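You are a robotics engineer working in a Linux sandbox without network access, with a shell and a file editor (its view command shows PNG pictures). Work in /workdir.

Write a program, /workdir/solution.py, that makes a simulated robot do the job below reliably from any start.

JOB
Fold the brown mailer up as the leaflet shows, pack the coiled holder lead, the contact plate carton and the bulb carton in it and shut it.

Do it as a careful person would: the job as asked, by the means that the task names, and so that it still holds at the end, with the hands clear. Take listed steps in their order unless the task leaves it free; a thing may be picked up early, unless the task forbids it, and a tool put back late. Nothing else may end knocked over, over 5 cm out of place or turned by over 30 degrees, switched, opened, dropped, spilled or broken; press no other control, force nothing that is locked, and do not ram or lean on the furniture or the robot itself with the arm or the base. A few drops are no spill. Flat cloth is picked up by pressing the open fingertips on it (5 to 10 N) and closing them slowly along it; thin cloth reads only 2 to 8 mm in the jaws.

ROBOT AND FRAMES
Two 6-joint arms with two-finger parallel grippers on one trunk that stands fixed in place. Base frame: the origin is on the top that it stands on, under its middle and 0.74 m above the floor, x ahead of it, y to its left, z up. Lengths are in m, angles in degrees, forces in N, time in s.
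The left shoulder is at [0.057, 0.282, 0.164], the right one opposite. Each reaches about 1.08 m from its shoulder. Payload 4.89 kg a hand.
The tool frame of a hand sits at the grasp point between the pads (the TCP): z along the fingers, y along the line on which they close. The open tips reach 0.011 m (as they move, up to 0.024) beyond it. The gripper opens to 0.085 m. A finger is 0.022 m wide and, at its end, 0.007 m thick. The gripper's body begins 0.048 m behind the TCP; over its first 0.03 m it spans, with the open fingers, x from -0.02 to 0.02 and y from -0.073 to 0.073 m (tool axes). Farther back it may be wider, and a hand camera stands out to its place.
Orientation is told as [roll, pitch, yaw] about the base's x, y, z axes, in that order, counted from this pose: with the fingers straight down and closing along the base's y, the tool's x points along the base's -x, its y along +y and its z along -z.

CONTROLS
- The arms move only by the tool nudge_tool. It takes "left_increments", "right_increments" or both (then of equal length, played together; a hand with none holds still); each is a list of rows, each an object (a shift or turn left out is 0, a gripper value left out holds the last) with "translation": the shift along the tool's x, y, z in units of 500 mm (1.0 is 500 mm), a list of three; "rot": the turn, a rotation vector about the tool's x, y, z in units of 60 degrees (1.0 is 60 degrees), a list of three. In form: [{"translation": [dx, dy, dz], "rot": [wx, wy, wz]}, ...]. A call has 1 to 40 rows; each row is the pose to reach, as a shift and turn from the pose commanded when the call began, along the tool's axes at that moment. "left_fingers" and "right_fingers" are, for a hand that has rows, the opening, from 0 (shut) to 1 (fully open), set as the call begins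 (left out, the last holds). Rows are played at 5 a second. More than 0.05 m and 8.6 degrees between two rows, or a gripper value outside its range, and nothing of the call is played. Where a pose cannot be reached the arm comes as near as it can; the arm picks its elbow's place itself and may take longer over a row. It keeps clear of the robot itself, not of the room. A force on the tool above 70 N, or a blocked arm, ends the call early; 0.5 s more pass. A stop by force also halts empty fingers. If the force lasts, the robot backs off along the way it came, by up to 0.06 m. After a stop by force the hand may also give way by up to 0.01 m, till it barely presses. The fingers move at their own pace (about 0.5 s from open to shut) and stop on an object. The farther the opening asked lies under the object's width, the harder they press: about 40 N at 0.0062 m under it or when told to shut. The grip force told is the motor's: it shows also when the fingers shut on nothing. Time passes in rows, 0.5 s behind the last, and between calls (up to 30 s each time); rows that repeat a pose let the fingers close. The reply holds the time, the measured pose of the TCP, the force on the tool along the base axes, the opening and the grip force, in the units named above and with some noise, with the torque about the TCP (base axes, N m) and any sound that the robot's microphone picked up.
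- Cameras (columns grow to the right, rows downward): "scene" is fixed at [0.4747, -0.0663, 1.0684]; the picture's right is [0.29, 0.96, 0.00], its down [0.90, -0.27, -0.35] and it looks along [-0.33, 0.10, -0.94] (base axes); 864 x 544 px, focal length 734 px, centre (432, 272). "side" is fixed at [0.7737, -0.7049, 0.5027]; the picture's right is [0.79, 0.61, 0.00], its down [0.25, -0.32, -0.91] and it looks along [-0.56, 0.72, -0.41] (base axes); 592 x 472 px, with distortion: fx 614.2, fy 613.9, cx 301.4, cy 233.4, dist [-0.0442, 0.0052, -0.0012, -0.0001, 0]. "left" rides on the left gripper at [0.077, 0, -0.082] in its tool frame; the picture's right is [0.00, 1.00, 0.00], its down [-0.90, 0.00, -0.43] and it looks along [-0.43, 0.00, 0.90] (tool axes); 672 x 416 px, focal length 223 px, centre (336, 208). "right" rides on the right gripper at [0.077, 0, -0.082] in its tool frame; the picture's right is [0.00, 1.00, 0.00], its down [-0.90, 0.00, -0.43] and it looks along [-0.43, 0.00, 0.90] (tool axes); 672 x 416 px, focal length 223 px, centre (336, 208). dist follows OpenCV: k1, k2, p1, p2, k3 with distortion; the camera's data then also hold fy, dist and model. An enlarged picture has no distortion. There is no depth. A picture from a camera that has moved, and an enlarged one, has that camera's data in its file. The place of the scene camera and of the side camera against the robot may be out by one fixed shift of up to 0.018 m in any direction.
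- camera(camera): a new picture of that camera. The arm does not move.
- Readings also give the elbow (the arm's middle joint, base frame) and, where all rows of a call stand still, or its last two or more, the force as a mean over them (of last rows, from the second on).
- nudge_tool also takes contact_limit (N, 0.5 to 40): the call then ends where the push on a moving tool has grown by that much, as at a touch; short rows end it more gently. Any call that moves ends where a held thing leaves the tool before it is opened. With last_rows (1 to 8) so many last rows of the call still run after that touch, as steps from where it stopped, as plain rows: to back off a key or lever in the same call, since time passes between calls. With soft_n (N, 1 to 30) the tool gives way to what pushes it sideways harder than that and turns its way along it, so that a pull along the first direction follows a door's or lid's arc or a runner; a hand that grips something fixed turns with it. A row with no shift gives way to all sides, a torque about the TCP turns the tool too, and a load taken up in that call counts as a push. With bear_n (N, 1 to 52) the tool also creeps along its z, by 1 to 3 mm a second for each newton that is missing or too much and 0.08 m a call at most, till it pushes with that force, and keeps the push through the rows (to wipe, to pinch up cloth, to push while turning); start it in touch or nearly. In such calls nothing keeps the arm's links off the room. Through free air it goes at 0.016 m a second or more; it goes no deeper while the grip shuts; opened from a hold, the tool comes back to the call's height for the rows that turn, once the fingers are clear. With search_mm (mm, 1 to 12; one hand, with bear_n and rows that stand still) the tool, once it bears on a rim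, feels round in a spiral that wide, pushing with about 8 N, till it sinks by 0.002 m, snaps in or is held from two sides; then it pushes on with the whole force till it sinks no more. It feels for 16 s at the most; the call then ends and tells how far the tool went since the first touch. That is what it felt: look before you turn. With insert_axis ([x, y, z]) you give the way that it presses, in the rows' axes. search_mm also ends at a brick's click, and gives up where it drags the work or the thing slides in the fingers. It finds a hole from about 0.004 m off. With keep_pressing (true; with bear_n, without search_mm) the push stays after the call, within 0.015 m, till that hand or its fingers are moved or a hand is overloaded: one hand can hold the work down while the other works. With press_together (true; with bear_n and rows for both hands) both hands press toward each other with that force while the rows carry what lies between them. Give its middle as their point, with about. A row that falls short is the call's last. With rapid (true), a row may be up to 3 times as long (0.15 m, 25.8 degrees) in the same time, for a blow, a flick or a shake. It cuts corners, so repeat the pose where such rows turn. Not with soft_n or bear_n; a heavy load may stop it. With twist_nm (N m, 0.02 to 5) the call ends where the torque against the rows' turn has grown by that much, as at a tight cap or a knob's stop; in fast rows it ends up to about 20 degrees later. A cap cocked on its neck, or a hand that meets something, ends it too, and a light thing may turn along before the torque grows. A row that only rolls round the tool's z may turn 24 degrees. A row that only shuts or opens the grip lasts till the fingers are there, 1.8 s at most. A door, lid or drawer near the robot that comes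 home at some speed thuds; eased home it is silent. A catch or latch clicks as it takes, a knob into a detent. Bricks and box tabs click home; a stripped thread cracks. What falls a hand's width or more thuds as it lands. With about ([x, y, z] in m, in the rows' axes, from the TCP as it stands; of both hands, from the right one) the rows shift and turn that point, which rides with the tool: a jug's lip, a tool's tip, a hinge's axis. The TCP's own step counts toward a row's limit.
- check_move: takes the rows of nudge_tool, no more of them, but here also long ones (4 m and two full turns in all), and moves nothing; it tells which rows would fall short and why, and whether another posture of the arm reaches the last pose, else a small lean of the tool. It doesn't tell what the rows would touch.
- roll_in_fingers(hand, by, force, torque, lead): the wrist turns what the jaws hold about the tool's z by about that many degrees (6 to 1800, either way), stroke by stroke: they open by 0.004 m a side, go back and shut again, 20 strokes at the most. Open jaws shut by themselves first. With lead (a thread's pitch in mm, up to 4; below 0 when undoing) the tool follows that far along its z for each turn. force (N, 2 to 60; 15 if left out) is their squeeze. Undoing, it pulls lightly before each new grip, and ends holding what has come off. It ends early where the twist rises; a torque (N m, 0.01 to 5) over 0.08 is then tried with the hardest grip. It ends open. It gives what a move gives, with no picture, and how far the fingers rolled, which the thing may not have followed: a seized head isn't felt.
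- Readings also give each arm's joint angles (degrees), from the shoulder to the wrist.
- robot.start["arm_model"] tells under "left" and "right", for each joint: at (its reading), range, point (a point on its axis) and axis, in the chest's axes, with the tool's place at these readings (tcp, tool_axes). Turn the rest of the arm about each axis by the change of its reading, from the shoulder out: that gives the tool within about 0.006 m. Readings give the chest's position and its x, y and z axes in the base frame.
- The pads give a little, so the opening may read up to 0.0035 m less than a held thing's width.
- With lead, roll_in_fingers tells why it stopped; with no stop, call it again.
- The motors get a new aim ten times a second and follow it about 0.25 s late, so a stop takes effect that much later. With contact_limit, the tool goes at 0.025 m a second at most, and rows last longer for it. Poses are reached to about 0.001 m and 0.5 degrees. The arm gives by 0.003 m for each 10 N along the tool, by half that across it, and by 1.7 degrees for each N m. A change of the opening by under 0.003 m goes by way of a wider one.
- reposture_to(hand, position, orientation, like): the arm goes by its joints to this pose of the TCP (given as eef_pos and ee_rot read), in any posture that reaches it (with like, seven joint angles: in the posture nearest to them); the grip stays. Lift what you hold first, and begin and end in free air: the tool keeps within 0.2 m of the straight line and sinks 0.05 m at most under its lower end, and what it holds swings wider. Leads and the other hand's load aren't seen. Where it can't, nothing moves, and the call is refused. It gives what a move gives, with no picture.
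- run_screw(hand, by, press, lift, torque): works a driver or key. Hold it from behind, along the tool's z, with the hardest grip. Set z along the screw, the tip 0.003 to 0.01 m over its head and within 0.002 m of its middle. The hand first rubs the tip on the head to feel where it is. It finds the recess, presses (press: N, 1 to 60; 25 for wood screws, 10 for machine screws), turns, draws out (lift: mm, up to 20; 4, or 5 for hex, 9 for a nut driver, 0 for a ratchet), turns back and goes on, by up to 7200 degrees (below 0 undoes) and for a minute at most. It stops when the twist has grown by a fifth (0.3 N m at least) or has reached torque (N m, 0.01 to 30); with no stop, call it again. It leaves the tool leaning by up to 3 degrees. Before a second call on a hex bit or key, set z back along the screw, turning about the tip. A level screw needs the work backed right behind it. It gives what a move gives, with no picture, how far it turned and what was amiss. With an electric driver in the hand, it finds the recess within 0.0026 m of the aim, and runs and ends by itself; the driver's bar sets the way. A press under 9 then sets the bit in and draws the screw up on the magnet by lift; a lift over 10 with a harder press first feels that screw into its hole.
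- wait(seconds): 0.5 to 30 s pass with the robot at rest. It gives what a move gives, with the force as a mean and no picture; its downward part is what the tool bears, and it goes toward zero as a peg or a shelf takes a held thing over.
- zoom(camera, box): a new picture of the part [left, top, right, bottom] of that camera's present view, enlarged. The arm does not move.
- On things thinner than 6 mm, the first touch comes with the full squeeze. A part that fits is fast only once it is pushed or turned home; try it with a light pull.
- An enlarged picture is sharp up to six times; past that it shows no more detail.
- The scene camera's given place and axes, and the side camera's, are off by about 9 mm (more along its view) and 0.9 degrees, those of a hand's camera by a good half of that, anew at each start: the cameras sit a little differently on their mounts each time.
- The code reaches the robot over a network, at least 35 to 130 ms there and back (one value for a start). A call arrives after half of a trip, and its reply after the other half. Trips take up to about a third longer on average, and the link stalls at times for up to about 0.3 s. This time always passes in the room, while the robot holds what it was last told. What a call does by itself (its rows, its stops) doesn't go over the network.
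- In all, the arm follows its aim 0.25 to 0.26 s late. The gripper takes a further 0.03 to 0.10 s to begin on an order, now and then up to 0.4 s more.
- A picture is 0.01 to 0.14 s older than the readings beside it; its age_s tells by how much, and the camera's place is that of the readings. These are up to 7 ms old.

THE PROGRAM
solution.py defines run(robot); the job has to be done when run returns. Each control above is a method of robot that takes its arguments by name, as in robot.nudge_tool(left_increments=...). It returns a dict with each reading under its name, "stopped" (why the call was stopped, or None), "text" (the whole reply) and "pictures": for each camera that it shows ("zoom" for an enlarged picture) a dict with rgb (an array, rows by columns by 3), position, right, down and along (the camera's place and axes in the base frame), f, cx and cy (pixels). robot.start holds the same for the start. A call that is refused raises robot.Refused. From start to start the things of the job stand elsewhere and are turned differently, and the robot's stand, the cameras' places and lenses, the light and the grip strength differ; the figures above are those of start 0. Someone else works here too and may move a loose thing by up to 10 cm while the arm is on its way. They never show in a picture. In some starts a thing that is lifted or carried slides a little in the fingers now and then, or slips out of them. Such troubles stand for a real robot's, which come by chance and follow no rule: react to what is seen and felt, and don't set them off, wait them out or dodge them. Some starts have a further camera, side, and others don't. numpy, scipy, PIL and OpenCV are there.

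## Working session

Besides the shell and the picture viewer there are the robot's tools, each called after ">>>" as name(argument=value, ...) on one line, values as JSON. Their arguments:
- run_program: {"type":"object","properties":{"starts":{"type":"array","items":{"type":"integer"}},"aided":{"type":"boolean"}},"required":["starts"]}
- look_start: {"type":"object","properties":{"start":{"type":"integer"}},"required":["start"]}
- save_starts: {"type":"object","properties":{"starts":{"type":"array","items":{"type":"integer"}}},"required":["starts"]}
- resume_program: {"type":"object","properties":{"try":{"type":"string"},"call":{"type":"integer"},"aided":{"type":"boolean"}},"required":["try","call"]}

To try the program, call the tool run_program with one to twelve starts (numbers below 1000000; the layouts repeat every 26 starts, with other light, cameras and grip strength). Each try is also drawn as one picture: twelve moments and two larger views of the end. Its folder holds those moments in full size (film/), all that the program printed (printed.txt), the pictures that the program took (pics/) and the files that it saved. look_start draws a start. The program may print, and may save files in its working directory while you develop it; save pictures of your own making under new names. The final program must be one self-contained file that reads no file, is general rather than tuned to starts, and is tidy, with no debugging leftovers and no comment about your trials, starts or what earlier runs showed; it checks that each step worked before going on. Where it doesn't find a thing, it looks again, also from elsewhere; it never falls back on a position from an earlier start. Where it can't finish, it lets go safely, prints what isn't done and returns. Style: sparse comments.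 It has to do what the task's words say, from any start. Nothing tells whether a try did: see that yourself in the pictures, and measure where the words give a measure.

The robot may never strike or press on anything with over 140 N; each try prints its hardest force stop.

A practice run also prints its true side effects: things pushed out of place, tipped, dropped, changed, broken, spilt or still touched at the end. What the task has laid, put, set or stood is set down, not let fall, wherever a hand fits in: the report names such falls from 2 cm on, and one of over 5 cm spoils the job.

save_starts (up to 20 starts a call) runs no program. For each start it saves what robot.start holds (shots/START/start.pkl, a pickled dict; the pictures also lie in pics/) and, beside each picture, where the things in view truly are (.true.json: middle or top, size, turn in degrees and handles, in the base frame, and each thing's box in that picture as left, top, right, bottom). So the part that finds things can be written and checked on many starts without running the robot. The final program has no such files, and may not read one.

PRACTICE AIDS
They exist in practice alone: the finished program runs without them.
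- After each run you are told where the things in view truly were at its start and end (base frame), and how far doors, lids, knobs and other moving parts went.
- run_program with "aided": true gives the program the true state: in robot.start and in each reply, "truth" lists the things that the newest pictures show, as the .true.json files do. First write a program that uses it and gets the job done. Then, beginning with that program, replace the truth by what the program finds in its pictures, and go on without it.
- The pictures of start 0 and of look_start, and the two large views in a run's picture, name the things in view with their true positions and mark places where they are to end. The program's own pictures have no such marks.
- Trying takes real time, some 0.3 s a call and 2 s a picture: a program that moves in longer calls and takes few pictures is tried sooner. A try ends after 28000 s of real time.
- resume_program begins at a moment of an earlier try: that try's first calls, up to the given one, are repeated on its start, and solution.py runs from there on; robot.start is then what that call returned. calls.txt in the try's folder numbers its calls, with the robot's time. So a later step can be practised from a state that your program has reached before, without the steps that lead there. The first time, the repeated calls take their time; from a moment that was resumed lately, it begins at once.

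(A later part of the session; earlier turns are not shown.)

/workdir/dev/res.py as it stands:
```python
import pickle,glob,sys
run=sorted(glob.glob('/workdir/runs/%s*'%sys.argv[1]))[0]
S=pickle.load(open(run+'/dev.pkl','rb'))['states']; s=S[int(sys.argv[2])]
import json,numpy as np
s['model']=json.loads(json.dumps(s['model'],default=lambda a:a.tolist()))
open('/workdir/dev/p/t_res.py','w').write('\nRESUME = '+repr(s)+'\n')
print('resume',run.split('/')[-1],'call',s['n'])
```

```bash
cd /workdir; cat dev/p/20_model.py dev/p/35_scene.py; cat dev/b.sh dev/mk.sh
```

```text
# The mailer's own axes: X toward the front wall, Y along it, Z up, from the middle of its bottom.
CARD, WALL_X, WALL_Y, WALL_TOP = 3, 51.3, 82.9, 56.5


def blank():
    """Each panel of the flat mailer: its parent, a point on its crease, the crease's axis, its outline."""
    def both(*half):
        return list(half) + [(x, -y) for x, y in half[::-1]]

    corner = [(-234.5 - 22 * sin(a), 45.7 + 22 * cos(a)) for a in range(0, 91, 18)]
    panels = {'bottom': (None, (0, 0), EY, both((WALL_X, WALL_Y), (-WALL_X, WALL_Y))),
              'front': ('bottom', (WALL_X, 0), -EY, both((106, 80), (WALL_X, 80))),
              'back': ('bottom', (-WALL_X, 0), EY, both((-WALL_X, 80), (-106.4, 80))),
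              'lid': ('back', (-106.4, 0), EY, both((-106.4, 72.3), (-207, 72.3))),
              'tuck': ('lid', (-207, 0), EY, both((-207, 67.7), *corner))}
    ear = [(54.5, 80), (104, 80), (103, 102), (88, 127), (58, 127), (54.5, 123.5)]
    wing = [(-109.5, 72.3), (-111.5, 81), (-117.5, 93), (-127, 104), (-139, 112.5), (-153, 118.5), (-184.5, 118.5),
            (-201, 72.3)]
    for s in (1, -1):
        for name, parent, outline in (
                ('front ear', 'front', ear), ('back ear', 'back', [(-x, y) for x, y in ear]), ('wing', 'lid', wing),
                ('outer', 'bottom', [(52.8, WALL_Y), (52.8, 138.1), (-52.8, 138.1), (-52.8, WALL_Y)]),
                ('top', ('outer', s), [(48.8, 138.1), (48.5, 145.3), (-48.5, 145.3), (-48.8, 138.1)]),
                ('inner', ('top', s), [(48.5, 145.3), (45.7, 197.7), (-45.7, 197.7), (-48.5, 145.3)])):
            panels[name, s] = (parent, (0, s * outline[0][1]), s * EX, [(x, s * y) for x, y in outline])
    return panels


PANELS = blank()


def fold(angles):
    """Each panel's rotation and shift for these crease angles."""
    folds = {None: (np.eye(3), np.zeros(3))}
    for name, (parent, at, axis, _) in PANELS.items():
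        (R, t), S, p = folds[parent], spin(axis * angles.get(name, 0)), vec(*at, CARD / 2)
        folds[name] = R @ S, t + R @ (p - S @ p)
    return [np.array(part) for part in zip(*(folds[name] for name in PANELS))]


def folded(angles, panel, points):
    R, t = fold(angles)
    return np.einsum('nij,nj->ni', R[panel], points) + t[panel]


def samples():
    """Points over the panels' faces, and points along their edges with the edges' directions."""
    faces, edges = [], []
    for i, (*_, outline) in enumerate(PANELS.values()):
        grid = itertools.product(range(-250, 110, 14), range(-196, 197, 14))
        faces += [(i, x, y, CARD / 2) for x, y in grid if cv2.pointPolygonTest(np.float32(outline), (x, y), False) > 0]
        for a, b in zip(outline, outline[1:] + outline[:1]):
            a, b = vec(*a, 0), vec(*b, 0)
            n = max(1, round(norm(b - a) / 5))
            edges += [(i, *(a + (b - a) * (k + 0.5) / n), *unit(b - a)) for k in range(n)]
    faces, edges = np.array(faces), np.array(edges)
    return (faces[:, 0].astype(int), faces[:, 1:]), (edges[:, 0].astype(int), edges[:, 1:4], edges[:, 4:])


FACES, EDGES = samples()


def eye(at, toward, tilt=0):
    """The pose that puts a hand's camera at a place; untilted, it looks straight down."""
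    R = axes(lean(level(toward), 25.5 + tilt), -level(toward))
    return vec(*at) - R @ EYE, R


class Scene:
    """What is known of the mailer and the things to be packed, and the looking that keeps it true."""

    def __init__(self, robot):
        self.rig = Rig(robot)
        self.left, self.right = self.hands = self.rig.hands
        self.box, self.angles = None, {}
        self.coil, self.plates, self.bulb = self.items = items()

    def hand(self, side):
        return self.left if side > 0 else self.right

    def pose(self, tip, z, x, opening=0):
        return self.box.tool(vec(*tip), z, x, opening)

    def fly(self, hand, pose, grip=None):
        """Takes a hand to a pose over the top of the lid, if that stands."""
        height = 255 if 'back' in self.angles else 0
        hand.glide(*[shifted(p, (height - p[0][2]) * UP) for p in (hand.aim, pose) if p[0][2] < height], pose, grip=grip)

    def rest(self, hand):
        hand.rise(85)
        hand.glide(eye((360, hand.side * 270, 270), hand.side * 22, 20), grip=85)

    def look_round(self, hand):
        self.rest(hand)
        views = [hand.look()]
        for y, toward, tilt in ((40, 0, 15), (30, 60, 8), (0, -75, 0)):
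            self.fly(hand, eye((230 + 5 * tilt, hand.side * y, 365 if self.angles else 290), hand.side * toward, tilt))
            views.append(hand.look())
        self.rest(hand)
        return views

    def survey(self):
        """Finds the table's edge, the flat mailer and the things, and with them how the cameras sit."""
        self.rest(self.right)
        views = self.look_round(self.left) + self.look_round(self.right)
        self.rig.edge = table_edge(views)
        box = best_cover(views[1::4], {}, Frame(220, 0, 0), 220, 180, 25)
        box, _, agree, _ = fit_mailer(views, best_cover(views, {}, box, 18, 6, 7), {}, hands=self.hands)
        if agree < 0.75:
            raise Trouble('the flat mailer is not made out')
        self.box, self.rig.edge = box, table_edge(views)
        for item in self.items:
            if not item.spot(views):
                self.find(item, self.right)

    def find(self, item, hand):
        if not (item.spot([hand.look()]) or any(item.spot(self.look_round(h)) for h in (hand, self.hand(-hand.side)))):
            raise Trouble(f'the {item.name} is not found')

    def fit(self, views):
        box = self.box
        for search in (False, True):
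            if search:
                box = best_cover(views, self.angles, best_cover(views, self.angles, box, 140, 45, 21), 14, 5, 7)
            box, angles, agree, doubt = fit_mailer(views, box, self.angles, list(self.angles))
            if agree > 0.6 and np.all(doubt < [1.2, 1.2, 0.7]):
                self.box, self.angles = box, angles
                return True
        return False

    def track(self, idle):
        """Looks at the mailer again, if need be from elsewhere with the idle hand; tells whether it is where it was."""
        before, views = self.box, [hand.look() for hand in self.hands if hand.eye_height() > 120]
        if not self.fit(views):
            idle.glide(eye((self.rig.edge + 40, idle.side * 130, 400), idle.side * 30, 5))
            views.append(idle.look())
            self.rest(idle)
            if not self.fit(views):
                raise Trouble('the mailer is not seen as it should be')
        return norm(self.box.c - before.c) < 5 and abs(self.box.yaw - before.yaw) < 3

    def approach(self, hand, place, grip):
        """Brings a hand to a pose at the mailer while the other one watches whether the mailer stays put."""
        for _ in range(4):
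            self.fly(hand, place(), grip)
            if self.track(self.hand(-hand.side)):
                return
        raise Trouble('the mailer does not lie still')

    def expect(self, name, low, high):
        if not low < self.angles[name] < high:
            raise Trouble(f'the {name} crease stands at {self.angles[name]:.0f} degrees')
#!/bin/bash
# b.sh plan [RUN k]
cd /workdir; extra=""
if [ -n "$2" ]; then python3 dev/res.py $2 $3; extra=t_res.py; fi
dev/mk.sh $(cd dev/p; ls [0-8]*.py) t_log.py $1 $extra
#!/bin/bash
cd /workdir/dev/p; cat "$@" > ../../solution.py; python3 -m py_compile ../../solution.py && echo built
```

```bash
cd /workdir; cat dev/p/40_fold.py dev/p/50_pack.py
```

```text
def on_wall(end, angle, r, y, inward=0):
    """A point r from the crease of the front (end 1) or back (end -1) wall, with the wall at this angle."""
    out = WALL_X + r * cos(angle) - inward * sin(angle)
    return vec(end * out, y, CARD / 2 + r * sin(angle) + inward * cos(angle))


class Folder(Scene):
    """The folding of the tray. Card springs back, so each crease is bent well past its place and held there."""

    def pinch(self, hand):
        if not 1.5 < hand.grip(0) < 6:
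            raise Trouble('the card is not between the fingers')

    def slide(self, hand, *goals):
        """Draws the mailer over the table by the wall that a hand holds."""
        start, held = self.box, hand.aim
        way = [f for a, b in zip((start,) + goals, goals) for f in a.toward(b)]
        hand.move(*[start.carry(held, f) for f in way])
        self.box = goals[-1]
        if hand.opening() < 1.5:
            raise Trouble('the mailer slipped out of the fingers')

    def station(self, yaw):
        """Where the mailer is worked on: turned so that the flaps of one side overhang the table's edge."""
        return Frame(self.rig.edge - 80, float(np.interp(yaw, [-62, 0, 62, 95], [-15, 0, 10, 0])), yaw)

    def way_to_station(self):
        first = self.station(95)
        return Frame(*first.c[:2], self.box.yaw), first

    def prise_front(self, hand, y):
        """Lifts the flat front wall by the friction of a fingertip pressed against its edge."""
        def at(angle, overlap):
            return self.pose(on_wall(1, angle, 54.7 - overlap, y, -CARD / 2) + 6.5 * EX + 0.3 * UP, DOWN, EY)

        def push(angle):
            return hand.force() @ self.box.R @ vec(cos(angle), 0, sin(angle))

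        overlap, wanted = -3.0, 16
        hand.move(shifted(at(0, overlap), 5 * UP))
        hand.settle(at(0, overlap))
        while push(0) < 0.8 * wanted:
            overlap += 1.5 if push(0) < 1.5 else (wanted - push(0)) / 2.5
            if overlap > 13:
                raise Trouble('the edge of the front wall is not felt')
            hand.move(*[at(0, overlap)] * 3)
        stages = (0, 4, 10, 18, 28, 40, 57)
        for a, b in zip(stages, stages[1:]):
            hand.move(at((a + b) / 2, overlap), *[at(b, overlap)] * 3)
            overlap += np.clip((wanted - push(b)) / 3, -1, 1)
        hand.move(at(50, 0), at(38, -4), shifted(at(30, -14), 15 * UP))

    def take_front(self):
        """One hand pins the bottom while the other lifts the front wall and takes it between the fingers."""
        hand, pin, y = self.left, self.right, 35
        self.approach(pin, lambda: self.pose((-10, -10, 60), DOWN, -EX, 70), 70)
        pin.move(self.pose((-10, -10, 8), DOWN, -EX, 70))
        pin.press(self.pose((-10, -10, CARD), DOWN, -EX, 70), 42)
        if not self.track(hand):
            raise Trouble('the mailer has moved')
        hand.glide(self.pose((125, y, 60), DOWN, EY), grip=0)
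        self.prise_front(hand, y)

        def scoop(angle, r, inward=0):
            return self.pose(on_wall(1, angle, r, y, inward), lean(EX, 35), EY, 28)

        hand.move(backed(scoop(27, 55), 20), grip=28)
        hand.move(backed(scoop(27, 55), -10), scoop(42, 45, 6), scoop(55, 44, 12), scoop(55, 24, 12))
        hand.move(scoop(55, 24, 6), scoop(55, 24), grip=0)
        self.pinch(hand)
        self.rest(pin)
        return y

    def raise_front(self):
        hand, y = self.left, self.take_front()

        def roll(*angles):
            hand.move(*[self.pose(on_wall(1, a, 24, y), lean(EX, 90 - a), EY) for a in angles])

        roll(*steps(55, 90, 7))
        self.angles['front'] = 90
        self.slide(hand, *self.way_to_station())
        roll(*steps(90, 144, 7))
        self.rig.wait(30)
        roll(*steps(144, 88, 7))
        self.angles['front'] = 85
        hand.grip(30)
        self.rest(hand)
        self.track(self.right)
        self.expect('front', 70, 100)

    def raise_back(self):
        """Rolls the back wall up by its ear, which overhangs the table's edge."""
        hand = self.right

        def at(angle, lift=0):
            radial = vec(-cos(angle), 0, sin(angle))
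            return self.pose(on_wall(-1, angle, 33, -101) + lift * UP, EY - radial, radial)

        self.approach(hand, lambda: shifted(backed(at(0), 60), 100 * UP), 30)
        hand.move(backed(at(0), 60))
        hand.move(at(0), at(0))
        self.pinch(hand)
        hand.move(*[at(a, min(2, a / 10)) for a in steps(0, 149, 7)])
        self.rig.wait(30)
        hand.move(*[at(a, 1) for a in steps(149, 90, 8)], at(90))
        self.angles.update(back=83, lid=0)
        hand.grip(25)
        hand.move(backed(at(90), 60))
        self.rest(hand)
        self.track(hand)
        self.expect('back', 70, 100)

    def hold(self, hand, yaw):
        """A hand takes the front wall near its own end and turns the mailer; it keeps hold."""
        def at(z):
            return self.pose((52, hand.side * 45, z), DOWN, hand.side * EY)

        self.approach(hand, lambda: at(85), 44)
        hand.move(at(27))
        hand.move(at(24), at(24), grip=0)
        self.pinch(hand)
        self.angles['front'] = 90
        self.slide(hand, self.station(yaw))
        self.track(self.hand(-hand.side))

    def let_go(self, hand):
        hand.grip(30)
        self.rest(hand)

    def against(self, point, normal, z, x):
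        """The pose whose foremost fingertip corner lies on a face."""
        a, b, c = axes(z, x).T @ normal
        return self.pose(point + max(11 * abs(a) + 6.5 * abs(b), 8 * abs(a) + 13 * abs(b) + 6 * c) * normal, z, x)

    def fold_ear(self, end, side):
        """A shut finger sweeps an ear inward till it lies against its wall."""
        hand, off = self.hand(side), self.box.R @ vec(0, side * 50, 20)
        crease = on_wall(end, self.angles['front' if end > 0 else 'back'], 16.5, side * 80, -CARD / 2)

        def at(angle):
            along, normal = vec(-end * sin(angle), side * cos(angle), 0), vec(end * cos(angle), side * sin(angle), 0)
            z = -unit(vec(-end * np.interp(angle, [60, 150], [0.15, 0.4]), 1.1 * side, 1))
            return self.against(crease + 34 * along + 1.5 * normal, normal, z, EX)

        hand.glide(shifted(at(-25), 1.5 * off), grip=0)
        hand.move(at(-25))
        hand.move(*[at(a) for a in range(-10, 171, 15)])
        self.rig.wait(10)
        hand.move(*[at(a) for a in range(155, 60, -15)], shifted(at(65), off))
        self.angles['front ear' if end > 0 else 'back ear', side] = 100

    def straighten_back(self, side):
        z = -unit(vec(-0.27, 1.1 * side, 1))
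        self.hand(side).move(*[self.against(vec(x, side * y, 36), -EX, z, EX)
                               for x, y in ((0, 170), (-90, 170), (-90, 62), (-49, 62), (-49, 62), (-75, 62), (-75, 170))])

    def fold_ears(self, side):
        self.fold_ear(1, side)
        self.fold_ear(-1, side)
        self.straighten_back(side)

    def close_side(self, side):
        """Raises a side flap between the open fingers; the outer finger rolls it over, the inner one tucks it down."""
        hand, wide, clicks = self.hand(side), 42, self.rig.clicks

        def at(out, up, tilt, offset, opening=wide):
            tip = vec(6, side * (out + offset * cos(tilt)), up - offset * sin(tilt))
            return self.pose(tip, lean(side * EY, tilt), EX, opening)

        def raised(a):
            return at(WALL_Y + 92 * cos(a) + 1.5 * sin(a), 1.5 + 92 * sin(a) - 1.5 * cos(a),
                      np.interp(a, [50, 90], [90, 60]), wide / 2 + 6.5)

        def rolled(a):
            return at(79.3 + 32 * cos(a) + 1.5 * sin(a), 58 + 32 * sin(a) - 1.5 * cos(a),
                      np.interp(a, [90, 120, 150, 180], [60, 45, 30, 20]), wide / 2 + np.interp(a, [140, 180], [6.5, 3]))

        clear = shifted(raised(-14), self.box.R @ (side * 60 * EY))
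        hand.glide(shifted(clear, 120 * UP), grip=wide)
        hand.move(clear, raised(-14))
        hand.move(*[raised(a) for a in range(0, 91, 10)], *[rolled(a) for a in range(100, 181, 10)])
        hand.move(*[at(86.5, up, tilt, -wide / 2) for up, tilt in ((35, 10), (25, 5), (16, 3))])
        for opening in (30, 22, 15):
            hand.move(*[at(85.5, 16, 0, -opening / 2, opening)] * 3, grip=opening)
        self.seat_tab(side, clicks)

    def seat_tab(self, side, clicks):
        """Wide open, a finger's pad holds the inner wall over its slot while the finger's link presses the tab in."""
        hand, outward = self.hand(side), self.box.R @ (side * EY)

        def at(pad, up=17, opening=85):
            return self.pose((6, side * (pad + opening / 2), up), DOWN, EX, opening)

        for opening in (38, 62, 85):
            hand.move(*[at(72, 16, opening)] * 2, grip=opening)
        for push in (9, 12, 15):
            pad = 73
            while (missing := push + hand.force() @ outward) > 1:
                pad += min(4, missing / 1.6)
                if pad > 92:
                    raise Trouble('the inner wall is not felt')
                hand.move(*[at(pad)] * 3)
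            hand.press(at(pad, 13), 35)
            hand.move(at(pad - 2, 15), at(69))
            if self.rig.clicks > clicks:
                hand.move(at(66), at(66, 80))
                self.angles.update({(name, side): 90 for name in ('outer', 'top', 'inner', 'front ear', 'back ear')})
                self.rest(hand)
                return
        raise Trouble('the tab of a side wall did not click into its slot')

    def on_lid(self, r):
        """The point of the lid's middle line that lies r from the bottom's crease."""
        return folded(self.angles, [list(PANELS).index('lid')], vec(-WALL_X - r, 0, CARD / 2)[None])[0]

    def fold_wing(self, side):
        """Rolls a wing of the upright lid over with one finger, and squeezes it flat against the lid."""
        hand, wide = self.hand(side), 52

        def at(out, x, tilt=0, offset=wide / 2, opening=wide):
            tip = (x - offset * cos(tilt), side * (out - offset * sin(tilt)), 99)
            return self.pose(tip, vec(sin(tilt), -side * cos(tilt), 0), UP, opening)

        def rolled(a):
            crease, r = np.interp(a, [-25, 0, 80, 135], [-70, -49, -47, -60]), np.interp(a, [0, 90], [37, 35])
            return at(72.3 + r * cos(a) + 1.5 * sin(a), crease + r * sin(a) - 1.5 * cos(a),
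                      np.interp(a, [0, 90, 130], [40, 10, 0]), wide / 2 + np.interp(a, [50, 110], [6.5, 0]))

        self.fly(hand, shifted(rolled(-25), self.box.R @ (side * 70 * EY)), wide)
        hand.move(rolled(-25))
        hand.move(*[rolled(a) for a in range(0, 136, 9)], at(22, -36))
        for opening in (32, 25, 18, 12.5):
            hand.move(*[at(22, -66, 0, -opening / 2, opening)] * 3, grip=opening)
        hand.move(*[at(22, -68, 0, -14, 28)] * 2, grip=28)
        hand.move(at(150, -68, 0, -14, 28))
        self.angles['wing', side] = 92
        self.rest(hand)


class Grasp:
    """A way to take a thing: the hand leans toward one of its ends, with the camera on that side (1) or opposite (-1)."""

    def __init__(self, item, turn, tilt, camera, high):
        self.item, self.turn, self.tilt, self.camera = item, turn, tilt, camera
        self.width = item.size[0 if turn % 180 else 1]
        self.along, self.up = (8, item.size[2] - 8) if high else (-3, 2.5 + 11 * sin(tilt))

    def at(self, frame, floor=0):
        toward = level(frame.yaw + self.turn)
        tip = frame.c + self.along * toward + (floor + self.up) * UP
        return tool(tip, lean(toward, self.tilt), self.camera * toward, self.width)

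    def near(self, frame):
        return backed(self.at(frame), 40 / cos(self.tilt))

    def over(self, frame):
        return backed(self.at(frame), 80)


class Packer(Folder):
    """Moving the things: out of the flaps' way before the folding, into the tray after it."""

    def others(self, item):
        return [other for other in self.items if other is not item]

    def inside(self, item):
        x, y, _ = self.box.local(item.frame.c)
        return abs(x) < WALL_X - 10 and abs(y) < WALL_Y - 15

    def grasps(self, item, packing):
        """The grasps that the nearer arm can make, best first."""
        frame, hand = item.frame, self.hand(item.frame.c[1])
        outward = bearing(unit(frame.c - hand.arm.base) + 0.7 * EX)
        options = [Grasp(item, turn, tilt, camera, packing and item is self.bulb)
                   for turn in range(0, 360, 20 if item.round else 180 if packing else 90)
                   for tilt, camera in ((30, -1), (30, 1), (40, -1), (50, -1))[:2 if packing else 4]]
        options.sort(key=lambda g: g.tilt / 30 + g.camera / 3 + g.width / 60 - cos(frame.yaw + g.turn - outward))
        lid = self.station(0).point((-60, 0, 0))
        for grasp in options:
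            pose = grasp.at(frame)
            fingers = pose[0] + np.outer([1, -1], pose[1][:, 1]) * (grasp.width / 2 + 19)
            if (all(other.distance(fingers).min() > 13 for other in self.others(item))
                    and (not packing or norm((backed(pose, 240)[0] - lid)[:2]) > 210) and hand.can(grasp.over(frame), pose)):
                yield grasp

    def take(self, hand, grasp):
        """Looks at the thing from close by and lifts it; tells whether it was still there and came along."""
        item, before = grasp.item, grasp.item.frame
        hand.glide(grasp.over(before), grip=min(85, grasp.width + 24), arc=True)
        self.find(item, hand)
        if (norm(item.frame.c - before.c) > 12 or abs(item.frame.yaw - before.yaw) > 20
                or norm(hand.aim[0] - grasp.over(before)[0]) > 10):
            return False
        hand.move(grasp.near(item.frame))
        if not hand.move(grasp.at(item.frame), contact_limit=8):
            hand.grip(grasp.width - 5)
        hand.move(grasp.near(item.frame))
        return self.holds(hand, grasp)

    def holds(self, hand, grasp):
        return hand.read('grip_force') > 8 and abs(hand.opening() - grasp.width) < 6

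    def set_down(self, hand, grasp, goal, floor):
        """Lowers the held thing till it stands and lets it go; tells whether it came all the way down."""
        pose = grasp.at(goal, floor)
        hand.move(shifted(pose, 12 * UP), *[shifted(pose, up * UP) for up in (9, 6, 4, 2, 0, -1, -1)], contact_limit=4)
        if hand.pose()[0][2] > pose[0][2] + 14:
            return False
        hand.grip(grasp.width + 7)
        hand.move(backed(pose, 85))
        grasp.item.frame = goal
        return True

    def swept(self):
        """The places on the table that the mailer passes over while it is folded."""
        stages = (({}, (self.box,) + self.way_to_station()),
                  ({'front': 90, 'back': 90}, [self.station(yaw) for yaw in (95, 62, 0, -62)]))
        return np.concatenate([frame.point(folded(angles, *FACES)) for angles, way in stages
                               for a, b in zip(way, way[1:]) for frame in a.toward(b)])[:, :2]

    def free_places(self, item, swept):
        """Bare places near the table's edge, nearest first."""
        hand = self.hand(item.frame.c[1])
        self.rest(hand)
        view, patch = hand.look(), np.array([r * level(a) for r in (0, 20, 42) for a in range(0, 360, 30)])
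        places = [vec(self.rig.edge - x, hand.side * y, 0) for x in (55, 85, 115) for y in range(250, 420, 20)]
        return sorted((p for p in places if norm(p - hand.arm.base) > 175 and np.linalg.norm(swept - p[:2], axis=1).min() > 62
                       and all(other.distance(p) > 58 for other in self.others(item))
                       and np.mean(pick(view.table, view.project(p + patch)) + (item.distance(p + patch) < 25) > 0) > 0.85),
                      key=lambda p: norm(p - item.frame.c))

    def park(self, item, swept):
        """Moves a thing to a free place and turns it so that it can be taken for packing."""
        hand, places = self.hand(item.frame.c[1]), self.free_places(item, swept)
        for grasp, place in itertools.product(itertools.islice(self.grasps(item, False), 3), places[:6]):
            for off in (0, 30, -30) if item.round or grasp.turn % 180 == 0 else (45, -45):
                goal = Frame(*place[:2], bearing(place - hand.arm.base) + off - grasp.turn)
                if hand.can(grasp.over(item.frame), grasp.near(item.frame), grasp.at(goal, 40), grasp.at(goal)):
                    if self.take(hand, grasp):
                        hand.glide(grasp.at(goal, 40), arc=True)
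                        if self.holds(hand, grasp) and not self.set_down(hand, grasp, goal, 0):
                            raise Trouble(f'the {item.name} cannot be set down')
                    self.find(item, hand)
                    return self.rest(hand)
        raise Trouble(f'no way is found to move the {item.name} aside')

    def clear_table(self):
        swept = self.swept()
        points = np.column_stack([swept, np.zeros(len(swept))])
        for _ in range(8):
            item = next((item for item in sorted(self.items, key=lambda i: -i.frame.c[0])
                         if item.distance(points).min() < 22 or not next(self.grasps(item, True), None)), None)
            if item is None:
                return
            self.park(item, swept)
        raise Trouble('the table cannot be cleared for folding')

    def put_in(self, item, x, y):
        """One attempt to bring a thing from the table into the tray."""
        hand = self.hand(item.frame.c[1])

        def goal(dx=0, dy=0):
            return Frame(*self.box.point((x + dx, y + dy, 0))[:2], self.box.yaw - grasp.turn)

        def beside():
            return grasp.at(goal(25, hand.side * 200 - y), 40)

        for grasp in self.grasps(item, True):
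            if hand.can(grasp.over(item.frame), grasp.near(item.frame), beside(), grasp.at(goal(25), 72), grasp.at(goal(), CARD)):
                break
        else:
            return self.park(item, self.box.point(folded(self.angles, *FACES))[:, :2])
        if self.take(hand, grasp):
            hand.glide(beside(), arc=True)
            self.track(self.hand(-hand.side))
        for _ in range(3):
            if not self.holds(hand, grasp):
                self.rest(hand)
                return self.find(item, hand)
            hand.move(grasp.at(goal(25, hand.side * 150 - y), 72), grasp.at(goal(25), 72), grasp.at(goal(), 72))
            if self.holds(hand, grasp) and self.set_down(hand, grasp, goal(), CARD):
                return self.look_in(hand, item)
            hand.move(grasp.at(goal(), 72), grasp.at(goal(25), 72), grasp.at(goal(25, hand.side * 200 - y), 72))
            self.track(self.hand(-hand.side))
        raise Trouble(f'the {item.name} does not go into the tray')

    def look_in(self, hand, item):
        hand.glide(eye(self.box.point((15, 0, 235)), self.box.yaw), grip=60)
        self.find(item, hand)

    def push(self, hand, item, goal):
        """Shut fingertips slide a thing along the tray."""
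        x, y, _ = self.box.local(item.frame.c)
        way = math.copysign(1, goal - y)
        reach = (way * (y - self.box.local(item.frame.point(item.corners))[:, 1])).max() + 6.5

        def at(centre, up=0):
            return self.pose((x - 6, centre - way * reach, CARD + item.size[2] - 2 + up), lean(EX, 30), -EX)

        hand.glide(at(y - 5 * way, 50), grip=0)
        if not hand.move(at(y - 5 * way), contact_limit=4):
            hand.move(at(goal), at(goal))
        hand.move(at(goal - 2 * way) if abs(hand.aim[0] - at(goal)[0]).max() < 3 else hand.aim)
        hand.move(backed(hand.aim, 70))
        self.look_in(hand, item)

    def pack(self, item, x, y, goal):
        """Sets a thing down where the gripper fits between the walls and slides it on to its place."""
        hand = self.hand(item.frame.c[1])
        for _ in range(6):
            self.put_in(item, x, y)
            if self.inside(item):
                break
        else:
            raise Trouble(f'the {item.name} is not in the tray')
        for _ in range(3):
            if abs(self.box.local(item.frame.c)[1]) < abs(goal) - 3.5 and goal != y:
                self.push(hand, item, goal)
        self.rest(hand)

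    def pack_all(self):
        self.pack(self.coil, -14, -10, -38)
        self.pack(self.plates, -6, 22, 45)
        self.pack(self.bulb, -4, 3, 3)
```

```bash
cd /workdir; cat dev/p/30_vision.py; cat dev/p/t_log.py dev/p/t_pack.py dev/p/t_fold.py dev/res.py dev/off.py
```

```text
class View:
    """A picture of a hand's camera. Its colours are measured against the table's."""

    def __init__(self, rig, picture, hand):
        self.rig, self.hand = rig, hand
        self.place = vec(*picture['position']) * 1000
        self.axes = np.column_stack([picture[k] for k in ('right', 'down', 'along')])
        self.f, self.centre = picture['f'], vec(picture['cx'], picture['cy']) - 0.5
        red, green, blue = np.log(cv2.GaussianBlur(picture['rgb'].astype(np.float32), (0, 0), 0.6) + 3).transpose(2, 0, 1)
        warm, lemon = red - blue, 2 * green - red - blue
        light = np.exp(np.maximum(np.maximum(red, green), blue))
        x, y, _ = self.ground(np.dstack(np.indices(warm.shape)[::-1])).transpose(2, 0, 1)
        self.ahead = np.where((x > -120) & (np.abs(y) < 540), x, np.inf)
        plain = self.over_table() & (x > 0) & (light > 75) & (np.abs(lemon) < 0.25)
        if hand.cast is None:
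            if plain.sum() < 1000:
                raise Trouble('the table is not in view')
            grey = plain & (warm < np.percentile(warm[plain], 10) + 0.15)
            hand.cast = np.median(warm[grey]), np.median(lemon[grey])
        self.warm, self.lemon = warm - hand.cast[0], lemon - hand.cast[1]
        self.excess = np.exp(red) - np.exp(blue + hand.cast[0])
        grey = plain & (np.abs(self.warm) < 0.15)
        self.light = light / (np.median(light[grey]) if grey.any() else 135)
        self.table = (np.abs(self.warm) < 0.19) & (self.light > 0.42)
        self.card = (self.warm > 0.27) & (self.warm < 0.95) & (self.lemon < 0.2) & (self.light > 0.25)

    def over_table(self):
        return self.ahead < self.rig.edge - 3

    def camera(self):
        return self.place + self.axes @ self.hand.mount[:3], self.axes @ spin(self.hand.mount[3:])

    def project(self, points):
        place, R = self.camera()
        q = (points - place) @ R
        return q[..., :2] / np.maximum(q[..., 2:], 5) * self.f + self.centre

    def ground(self, pixels, height=0):
        place, R = self.camera()
        ray = (pixels - self.centre) / self.f @ R.T[:2] + R[:, 2]
        return place + ray * (height - place[2]) / np.minimum(ray[..., 2:], -0.01)


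def pick(image, pixels, order=0):
    return map_coordinates(image.astype(np.float32), np.moveaxis(pixels[..., ::-1], -1, 0), order=order)


def table_edge(views):
    """How far ahead the table ends."""
    xs, found = np.arange(200.0, 520), []
    grid = np.dstack(np.broadcast_arrays(xs, np.arange(-420.0, 300, 6)[:, None], 0))
    for view in views:
        pixels = view.project(grid)
        for table, floor in zip(pick(view.table, pixels), pick(view.card, pixels)):
            last = np.flatnonzero(np.convolve(table, np.ones(12))[:len(xs)] == 12)
            if len(last) and floor[last[-1] + 4:last[-1] + 14].sum() == 10:
                found.append(xs[last[-1]] + 0.5)
    found = np.array(found)
    agree = max((found[np.abs(found - x) < 4] for x in found), key=len, default=[])
    if len(agree) < 25:
        raise Trouble('the edge of the table is not seen')
    return float(np.median(agree))


def best_cover(views, angles, around, reach, turn, n):
    """Of a grid of frames, the one that lays the mailer over most card and least table."""
    points = folded(angles, *FACES)
    shifts = np.array([(x, y, 0) for x in np.linspace(-reach, reach, n) for y in np.linspace(-reach, reach, n)])
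    maps = [(view.card & view.over_table()) * 1.0 - view.table for view in views]
    best = []
    for yaw in around.yaw + np.linspace(-turn, turn, max(n, turn // 3 + 1)):
        placed = Frame(*around.c[:2], yaw).point(points) + shifts[:, None]
        score = sum(pick(m, view.project(placed)).sum(1) for m, view in zip(maps, views))
        best.append((score.max(), *(around.c + shifts[score.argmax()])[:2], yaw))
    return Frame(*max(best)[1:])


def silhouette(view, frame, angles):
    """The points of the mailer's edges that outline it in a view: panels, points, pixels and outward normals."""
    mask = np.zeros(view.warm.shape, np.uint8)
    for (*_, outline), R, t in zip(PANELS.values(), *fold(angles)):
        corners = np.array([(x, y, z) for x, y in outline for z in (0, CARD)]) @ R.T + t
        cv2.fillConvexPoly(mask, cv2.convexHull(np.int32(np.round(view.project(frame.point(corners)) * 8))), 1, shift=3)
    panel, points, along = (np.concatenate([a, a]) for a in EDGES)
    under, upper, ahead = (view.project(frame.point(folded(angles, panel, points + d))) for d in (0, CARD * UP, along))
    normal = (ahead - under)[:, ::-1] * [1, -1] * np.repeat([1, -1], len(panel) // 2)[:, None]
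    normal /= np.linalg.norm(normal, axis=1, keepdims=True) + 1e-9
    top = np.sum((upper - under) * normal, axis=1, keepdims=True) > 0
    pixels = np.where(top, upper, under)
    inside, rim, outside = (pick(mask, pixels + d * normal) for d in (-4, 1.8, 5))
    keep = (inside == 1) & (rim == 0) & (outside == 0) & (pick(view.over_table(), pixels + 5 * normal) == 1)
    return panel[keep], (points + top * CARD * UP)[keep], pixels[keep], normal[keep]


def card_edges(view, pixels, normal, reach):
    """Along each normal, how far off the nearest step from card to table lies (nan: none)."""
    t = np.arange(-reach - 4, reach + 4.1, 0.5)
    line = pixels[:, None] + t[:, None] * normal[:, None]
    brown, card, table = pick(view.excess, line, 1), pick(view.card, line), pick(view.table, line)
    rows, n = np.arange(len(pixels)), len(t) - 16
    inner, outer = (sum(brown[:, k + d:k + d + n] for d in range(4)) / 4 for k in (0, 13))
    half = (inner + outer) / 2
    here, beyond = brown[:, 8:8 + n], brown[:, 9:9 + n]
    step = (here >= half) & (beyond < half) & (card[:, 2:2 + n] * table[:, 14:14 + n] == 1) & (inner > 1.5 * outer)
    k = np.argmin(np.where(step, np.abs(t[8:8 + n]), np.inf), axis=1)
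    part = (here - half)[rows, k] / np.maximum((here - beyond)[rows, k], 1e-6)
    return np.where(step[rows, k], t[8 + k] + 0.5 * part, np.nan)


def fit_mailer(views, frame, angles, loose=(), hands=()):
    """Fits the mailer's outline to the views; also the loose creases and the mounts of the hands' cameras.

    Gives the frame, the angles, the share of the outline that agrees and the frame's uncertainty.
    """
    start = np.concatenate([frame.values(), [angles.get(name, 0) for name in loose], np.zeros(6 * len(hands))])
    spread = np.concatenate([[15, 15, 8], [4] * len(loose), [4, 4, 4, 0.6, 0.6, 0.6] * len(hands)])

    def unpack(x):
        for hand, mount in zip(hands, x[3 + len(loose):].reshape(-1, 6)):
            hand.mount = mount.copy()
        return Frame(*x[:3]), {**angles, **dict(zip(loose, x[3:]))}

    def misfit(x, seen):
        frame, angles = unpack(x)
        return np.concatenate([(x - start) / spread] + [
            np.sum((view.project(frame.point(folded(angles, panel, points))) - target) * normal, axis=1)
            for view, panel, points, target, normal in seen])

    x = start
    for reach in (12, 8, 5, 3, 2):
        seen, clear = [], 0
        for view in views:
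            panel, points, pixels, normal = silhouette(view, *unpack(x))
            off = card_edges(view, pixels, normal, reach)
            ok = ~np.isnan(off)
            seen.append((view, panel[ok], points[ok], (pixels + off[:, None] * normal)[ok], normal[ok]))
            known = view.card | view.table
            clear += np.sum(pick(known, pixels - 4 * normal) * pick(known, pixels + 4 * normal))
        fit = least_squares(misfit, x, args=(seen,), loss='cauchy', f_scale=reach / 4, x_scale=spread, max_nfev=15)
        x = fit.x
    agree = np.sum(np.abs(misfit(x, seen)[len(x):]) < 1.3) / max(clear, 40)
    doubt = np.sqrt(np.diag(np.linalg.pinv(fit.jac.T @ fit.jac))[:3])
    return *unpack(x), agree, doubt


class Item:
    """A thing to be packed: its size, its colour and, once seen, its frame."""

    def __init__(self, name, size, colour):
        self.name, self.size, self.colour, self.frame = name, vec(*size), colour, None
        self.round = size[0] == size[1]
        rim = [level(a)[:2] for a in range(0, 360, 15)] if self.round else [(1, 1), (1, -1), (-1, -1), (-1, 1)]
        self.corners = np.array([(x / 2, y / 2, z) for x, y in rim for z in (0, 1)]) * self.size

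    def sightings(self, view, floor=0):
        """The frames that fit a patch of its colour, with their misfit in mm."""
        gap = 1 + 2 * max(3, round(4 * view.f / (view.place[2] - floor - self.size[2])))
        mask = cv2.morphologyEx(self.colour(view).astype(np.uint8), cv2.MORPH_CLOSE, np.ones((gap, gap)))
        ways = np.array([level(a)[:2] for a in range(0, 360, 10)]).T
        found = []
        for contour in cv2.findContours(mask, cv2.RETR_EXTERNAL, cv2.CHAIN_APPROX_SIMPLE)[0]:
            hull = cv2.convexHull(contour)[:, 0]
            middle = view.ground((hull.min(0) + hull.max(0)) / 2, floor + self.size[2] / 2)
            scale = (middle - view.camera()[0]) @ view.camera()[1][:, 2] / view.f
            area = cv2.contourArea(contour) * scale ** 2 / (self.size[0] * self.size[1])
            if not (0.45 < area < 4 and -110 < middle[0] < view.rig.edge + 10 and abs(middle[1]) < 530):
                continue
            extent = (hull @ ways).max(0) + 0.4

            def misfit(x, extent=extent, scale=scale):
                return ((view.project(Frame(*x).point(self.corners) + floor * UP) @ ways).max(0) - extent) * scale

            fit = min((least_squares(misfit, [*middle[:2], yaw], loss='soft_l1', max_nfev=25)
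                       for yaw in ([0] if self.round else [0, 45, 90, 135])), key=lambda f: f.cost)
            found.append((float(np.sqrt(np.mean(fit.fun ** 2))), Frame(*fit.x)))
        return [f for f in found if f[0] < 6]

    def spot(self, views):
        """Takes the best sighting of the place that most views agree on; tells whether there was one."""
        found = [f for view in views for f in self.sightings(view)]
        if not found:
            return False
        best = min(found, key=lambda f: f[0] - 5 * sum(norm(f[1].c - g[1].c) < 12 for g in found))[1]
        before = self.frame.yaw if self.frame else 0
        self.frame = Frame(*best.c[:2], 0 if self.round else before + (best.yaw - before + 90) % 180 - 90)
        return True

    def distance(self, point):
        """How far a point lies beside its outline."""
        local = np.abs(self.frame.local(point)[..., :2])
        if self.round:
            return np.linalg.norm(local, axis=-1) - self.size[0] / 2
        return np.linalg.norm(np.maximum(local - self.size[:2] / 2, 0), axis=-1)


def items():
    return (Item('coiled holder lead', (47, 47, 17), lambda v: v.light < 0.3),
            Item('contact plate carton', (56, 32, 20), lambda v: (v.warm < -0.3) & (v.light > 0.15)),
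            Item('bulb carton', (60, 28, 28), lambda v: (v.lemon > 0.3) & (v.warm > 0.3) & (v.light > 0.25)))


# ---- dev only
import pickle, traceback, time
np.set_printoptions(suppress=True, precision=1, linewidth=170)
SHORT = {'front wall': 'F', 'back wall': 'B', 'left front ear': 'lfe', 'right front ear': 'rfe', 'left back ear': 'lbe', 'right back ear': 'rbe',
         'left outer wall': 'lo', 'right outer wall': 'ro', 'left wall top': 'lt', 'right wall top': 'rt', 'left inner wall': 'li', 'right inner wall': 'ri',
         'left lid wing': 'lw', 'right lid wing': 'rw'}
DEV = dict(n=0, job=None, shots=[], truth={}, moves=[])
_call, _fit, _look, _fm = Rig.call, Scene.fit, Hand.look, fit_mailer


def _short(name):
    return name if isinstance(name, str) else name[0].replace('front ear', 'fe').replace('back ear', 'be') + '+-'[name[1] < 0]


def call(self, control, **kw):
    r = _call(self, control, **kw)
    if control != 'check_move':
        DEV['n'] += 1
    if 'truth' in r:
        DEV['truth'] = {t['name']: t for t in r['truth']}
    if control == 'check_move':
        t = r['text'].split('truth')[0]
        DEV['moves'].append('check ' + t[:230].replace('\n', ' '))
        return r
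    if r.get('stopped') and 'as was asked' not in r['stopped']: print(f"   [{DEV['n']}] STOP", r['stopped'][:90])
    for l in r['text'].split('\n'):
        if l.startswith('heard'): print(f"   [{DEV['n']}]", l[:80])
    job = DEV['job']
    if job and job.box and control in ('nudge_tool', 'wait'):
        fr = [f.name for f in traceback.extract_stack()[:-1] if f.name not in ('move', 'glide', 'grip', 'wait', 'run', '<module>', 'settle')]
        DEV['moves'].append(f"{DEV['n']} {'/'.join(fr[-2:])} " + ' '.join(
            f"{h.name[0]} {job.box.local(h.tip())} F{h.force() @ job.box.R} o{h.opening():.1f} g{h.read('grip_force'):.0f}" for h in self.hands if f'{h.name}_increments' in kw or norm(h.force()) > 3))
        if any(f in globals().get('PROBE', ()) for f in fr[-2:]):
            T = {}
            for c in globals().get('PROBE_CAMS', ('side',)):
                T.update({t['name']: t for t in _call(self, 'camera', camera=c).get('truth', [])}); DEV['n'] += 1
            m = T.get('brown mailer', {})
            DEV['moves'][-1] += f" | {m.get('centre', '')} " + ' '.join(f"{SHORT.get(k[13:], k[13:])}={t['now']:.0f}" for k, t in sorted(T.items()) if 'now' in t and abs(t['now']) > 1.5)
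    return r


def look(self):
    pic = self.rig.call('camera', camera=self.name)['pictures'][self.name]
    job = DEV['job']
    DEV['shots'].append(dict(n=DEV['n'], hand=self.name, pic=pic, mount=self.mount.copy(), cast=self.cast, edge=self.rig.edge, truth=DEV['truth'],
                             box=job.box.values() if job.box else None, angles=dict(job.angles)))
    return View(self.rig, pic, self)


def fit_mailer(views, frame, angles, loose=(), hands=()):
    out = _fm(views, frame, angles, loose, hands)
    print(f"   [{DEV['n']}] fit {views[-1].hand.name[0]}{len(views)}", out[0].values(), 'd', out[0].values() - frame.values(), f'agree {out[2]:.2f}', out[3].round(1),
          *[f'{_short(k)}={v:.0f}' for k, v in out[1].items()])
    T = DEV['truth']
    if T:
        m = T.get('brown mailer', {})
        print('        true', m.get('centre'), m.get('yaw', 90) - 90, *[f"{SHORT.get(k[13:], k[13:])}={t['now']:.0f}" for k, t in T.items() if 'now' in t and abs(t['now']) > 1.5])
    return out


_spot = Item.spot


def spot(self, views):
    ok = _spot(self, views)
    t, job = DEV['truth'].get(self.name), DEV['job']
    print(f"   [{DEV['n']}] spot {self.name[:5]} {views[-1].hand.name[0]}{len(views)}", self.frame.values() if ok else None,
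          'local' if ok and job.box and norm(self.frame.c - job.box.c) < 100 else '', job.box.local(self.frame.c)[:2] if ok and job.box and norm(self.frame.c - job.box.c) < 100 else '',
          'true' if t else '', (vec(*t['centre']) * 1000, t['yaw']) if t else '')
    return ok


Rig.call, Hand.look, Item.spot = call, look, spot


def state(job):
    return dict(box=job.box.values().tolist(), angles={k: float(v) for k, v in job.angles.items()}, edge=job.rig.edge,
                mount=[h.mount.tolist() for h in job.hands], cast=[[float(c) for c in h.cast] for h in job.hands],
                items=[i.frame.values().tolist() if i.frame else None for i in job.items])


def restore(job, s):
    job.box, job.angles, job.rig.edge = Frame(*s['box']), s['angles'], s['edge']
    for h, m, c in zip(job.hands, s['mount'], s['cast']): h.mount, h.cast = np.array(m), c
    for i, f in zip(job.items, s['items']): i.frame = Frame(*f) if f else None


def dev_run(robot, cls, plan, resume=None):
    if resume:
        robot.start['arm_model'] = resume['model']; DEV['n'] = resume['n']
    job = DEV['job'] = cls(robot)
    states = {}
    if resume: restore(job, resume)
    try:
        for k, (name, step) in enumerate(plan(job)):
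            if resume and k < resume['k']: continue
            if job.box: states[k] = dict(state(job), n=DEV['n'], k=k, model=robot.start['arm_model'])
            print(f"== {k} {name} at call {DEV['n']}")
            step()
    except Exception:
        print(traceback.format_exc()[-700:])
        for c in ('scene', 'side'):
            try: robot.camera(camera=c)
            except Exception: pass
    pickle.dump(dict(states=states, shots=DEV['shots']), open('dev.pkl', 'wb'))
    open('moves.txt', 'w').write('\n'.join(DEV['moves']))

PROBE = ()


def plan(j):
    for k in range(17): yield 'skip', None
    yield 'track', lambda: j.track(j.left)
    yield 'coil', lambda: j.pack(j.coil, -14, -10, -38)
    yield 'plate', lambda: j.pack(j.plates, -6, 22, 45)
    yield 'bulb', lambda: j.pack(j.bulb, -4, 3, 3)
    yield 'track', lambda: j.track(j.left)


def run(robot):
    dev_run(robot, Packer, plan, globals().get('RESUME'))

PROBE = ("fold_wing",)


def plan(j):
    yield 'survey', j.survey
    yield 'front', j.raise_front
    yield 'back', j.raise_back
    for s in (-1, 1):
        yield 'hold', lambda: j.hold(j.hand(-s), -62 * s)
        yield 'ears', lambda: j.fold_ears(s)
        yield 'side', lambda: j.close_side(s)
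        if s < 0: yield 'let go', lambda: (j.angles.update({'lid': 0, ('front ear', -1): 90, ('back ear', -1): 90}), j.rest(j.right), j.let_go(j.left))
    yield 'track', lambda: j.track(j.left)
    yield 'wing', lambda: j.fold_wing(1)
    yield 'let go', lambda: j.let_go(j.right)
    yield 'hold', lambda: j.hold(j.left, 62)
    yield 'wing', lambda: j.fold_wing(-1)
    yield 'slide', lambda: j.slide(j.left, j.station(0))
    yield 'let go', lambda: j.let_go(j.left)
    yield 'track', lambda: j.track(j.left)


def run(robot):
    dev_run(robot, Folder, plan, globals().get('RESUME'))
import pickle,glob,sys
run=sorted(glob.glob('/workdir/runs/%s*'%sys.argv[1]))[0]
S=pickle.load(open(run+'/dev.pkl','rb'))['states']; s=S[int(sys.argv[2])]
import json,numpy as np
s['model']=json.loads(json.dumps(s['model'],default=lambda a:a.tolist()))
open('/workdir/dev/p/t_res.py','w').write('\nRESUME = '+repr(s)+'\n')
print('resume',run.split('/')[-1],'call',s['n'])
"""offline helpers: exec the program parts"""
import pickle,glob,json,time,sys,types,os
for f in sorted(glob.glob('/workdir/dev/p/[0-8]*.py')): exec(compile(open(f).read(),f,'exec'))
np.set_printoptions(suppress=True,precision=2,linewidth=170)
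def truth(n):
    T={}
    for f in glob.glob(f'/workdir/shots/{n%26}/pics/*.true.json'):
        for t in json.load(open(f))['things']: T[t['name']]=t
    return T
def true_frame(T):
    known={'brown mailer':(0,0),'brown mailer front wall':(51.3,0),'brown mailer back wall':(-51.3,0),'brown mailer left outer wall':(0,-82.9),'brown mailer right outer wall':(0,82.9)}
    for side,s in (('left',-1),('right',1)):
        if abs(T.get(f'brown mailer {side} outer wall',{}).get('now',9))<2:
            known[f'brown mailer {side} wall top']=(0,s*138.1); known[f'brown mailer {side} inner wall']=(0,s*145.3)
    A=np.array([complex(*v) for k,v in known.items() if k in T]); B=np.array([complex(*T[k].get('pivot',T[k]['centre'])[:2]) for k in known if k in T])*1000
    r=np.sum((B-B.mean())*np.conj(A-A.mean())); r/=abs(r); c=B.mean()-r*A.mean()
    return Frame(c.real,c.imag,math.degrees(np.angle(r)))
def fake():
    rig=types.SimpleNamespace(edge=280)
    H={n:types.SimpleNamespace(name=n,mount=np.zeros(6),cast=None) for n in SIDE}
    return rig,H
def draw(view,pic,frame,angles,zoom=2):
    im=cv2.resize(pic['rgb'][...,::-1],None,fx=zoom,fy=zoom,interpolation=cv2.INTER_CUBIC)
    _,_,px,n=silhouette(view,frame,angles); off=card_edges(view,px,n,2)
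    for p,o in zip(px,off): cv2.circle(im,tuple(np.int32((p+.5)*zoom)),2,(0,0,255) if np.isnan(o) else (0,255,0),-1)
    return im
_s=pickle.load(open('/workdir/shots/8/start.pkl','rb'))
ARM={n:Arm(_s['arm_model'][n],vec(*_s['chest position'])*1000) for n in SIDE}
def info(h,pose):
    q=ARM[h].posture(pose)
    if q is None: return 'none'
    _,_,p,d=ARM[h].forward(q)
    return f"q1 {q[0]:.0f} q3 {q[2]:.0f} q5 {q[4]:.0f} q6 {q[5]:.0f} elbow {p[2].round()} wrist {norm((p[4]-ARM[h].base)[:2]):.0f} z {p[3][2]:.0f} {p[4][2]:.0f}"
```

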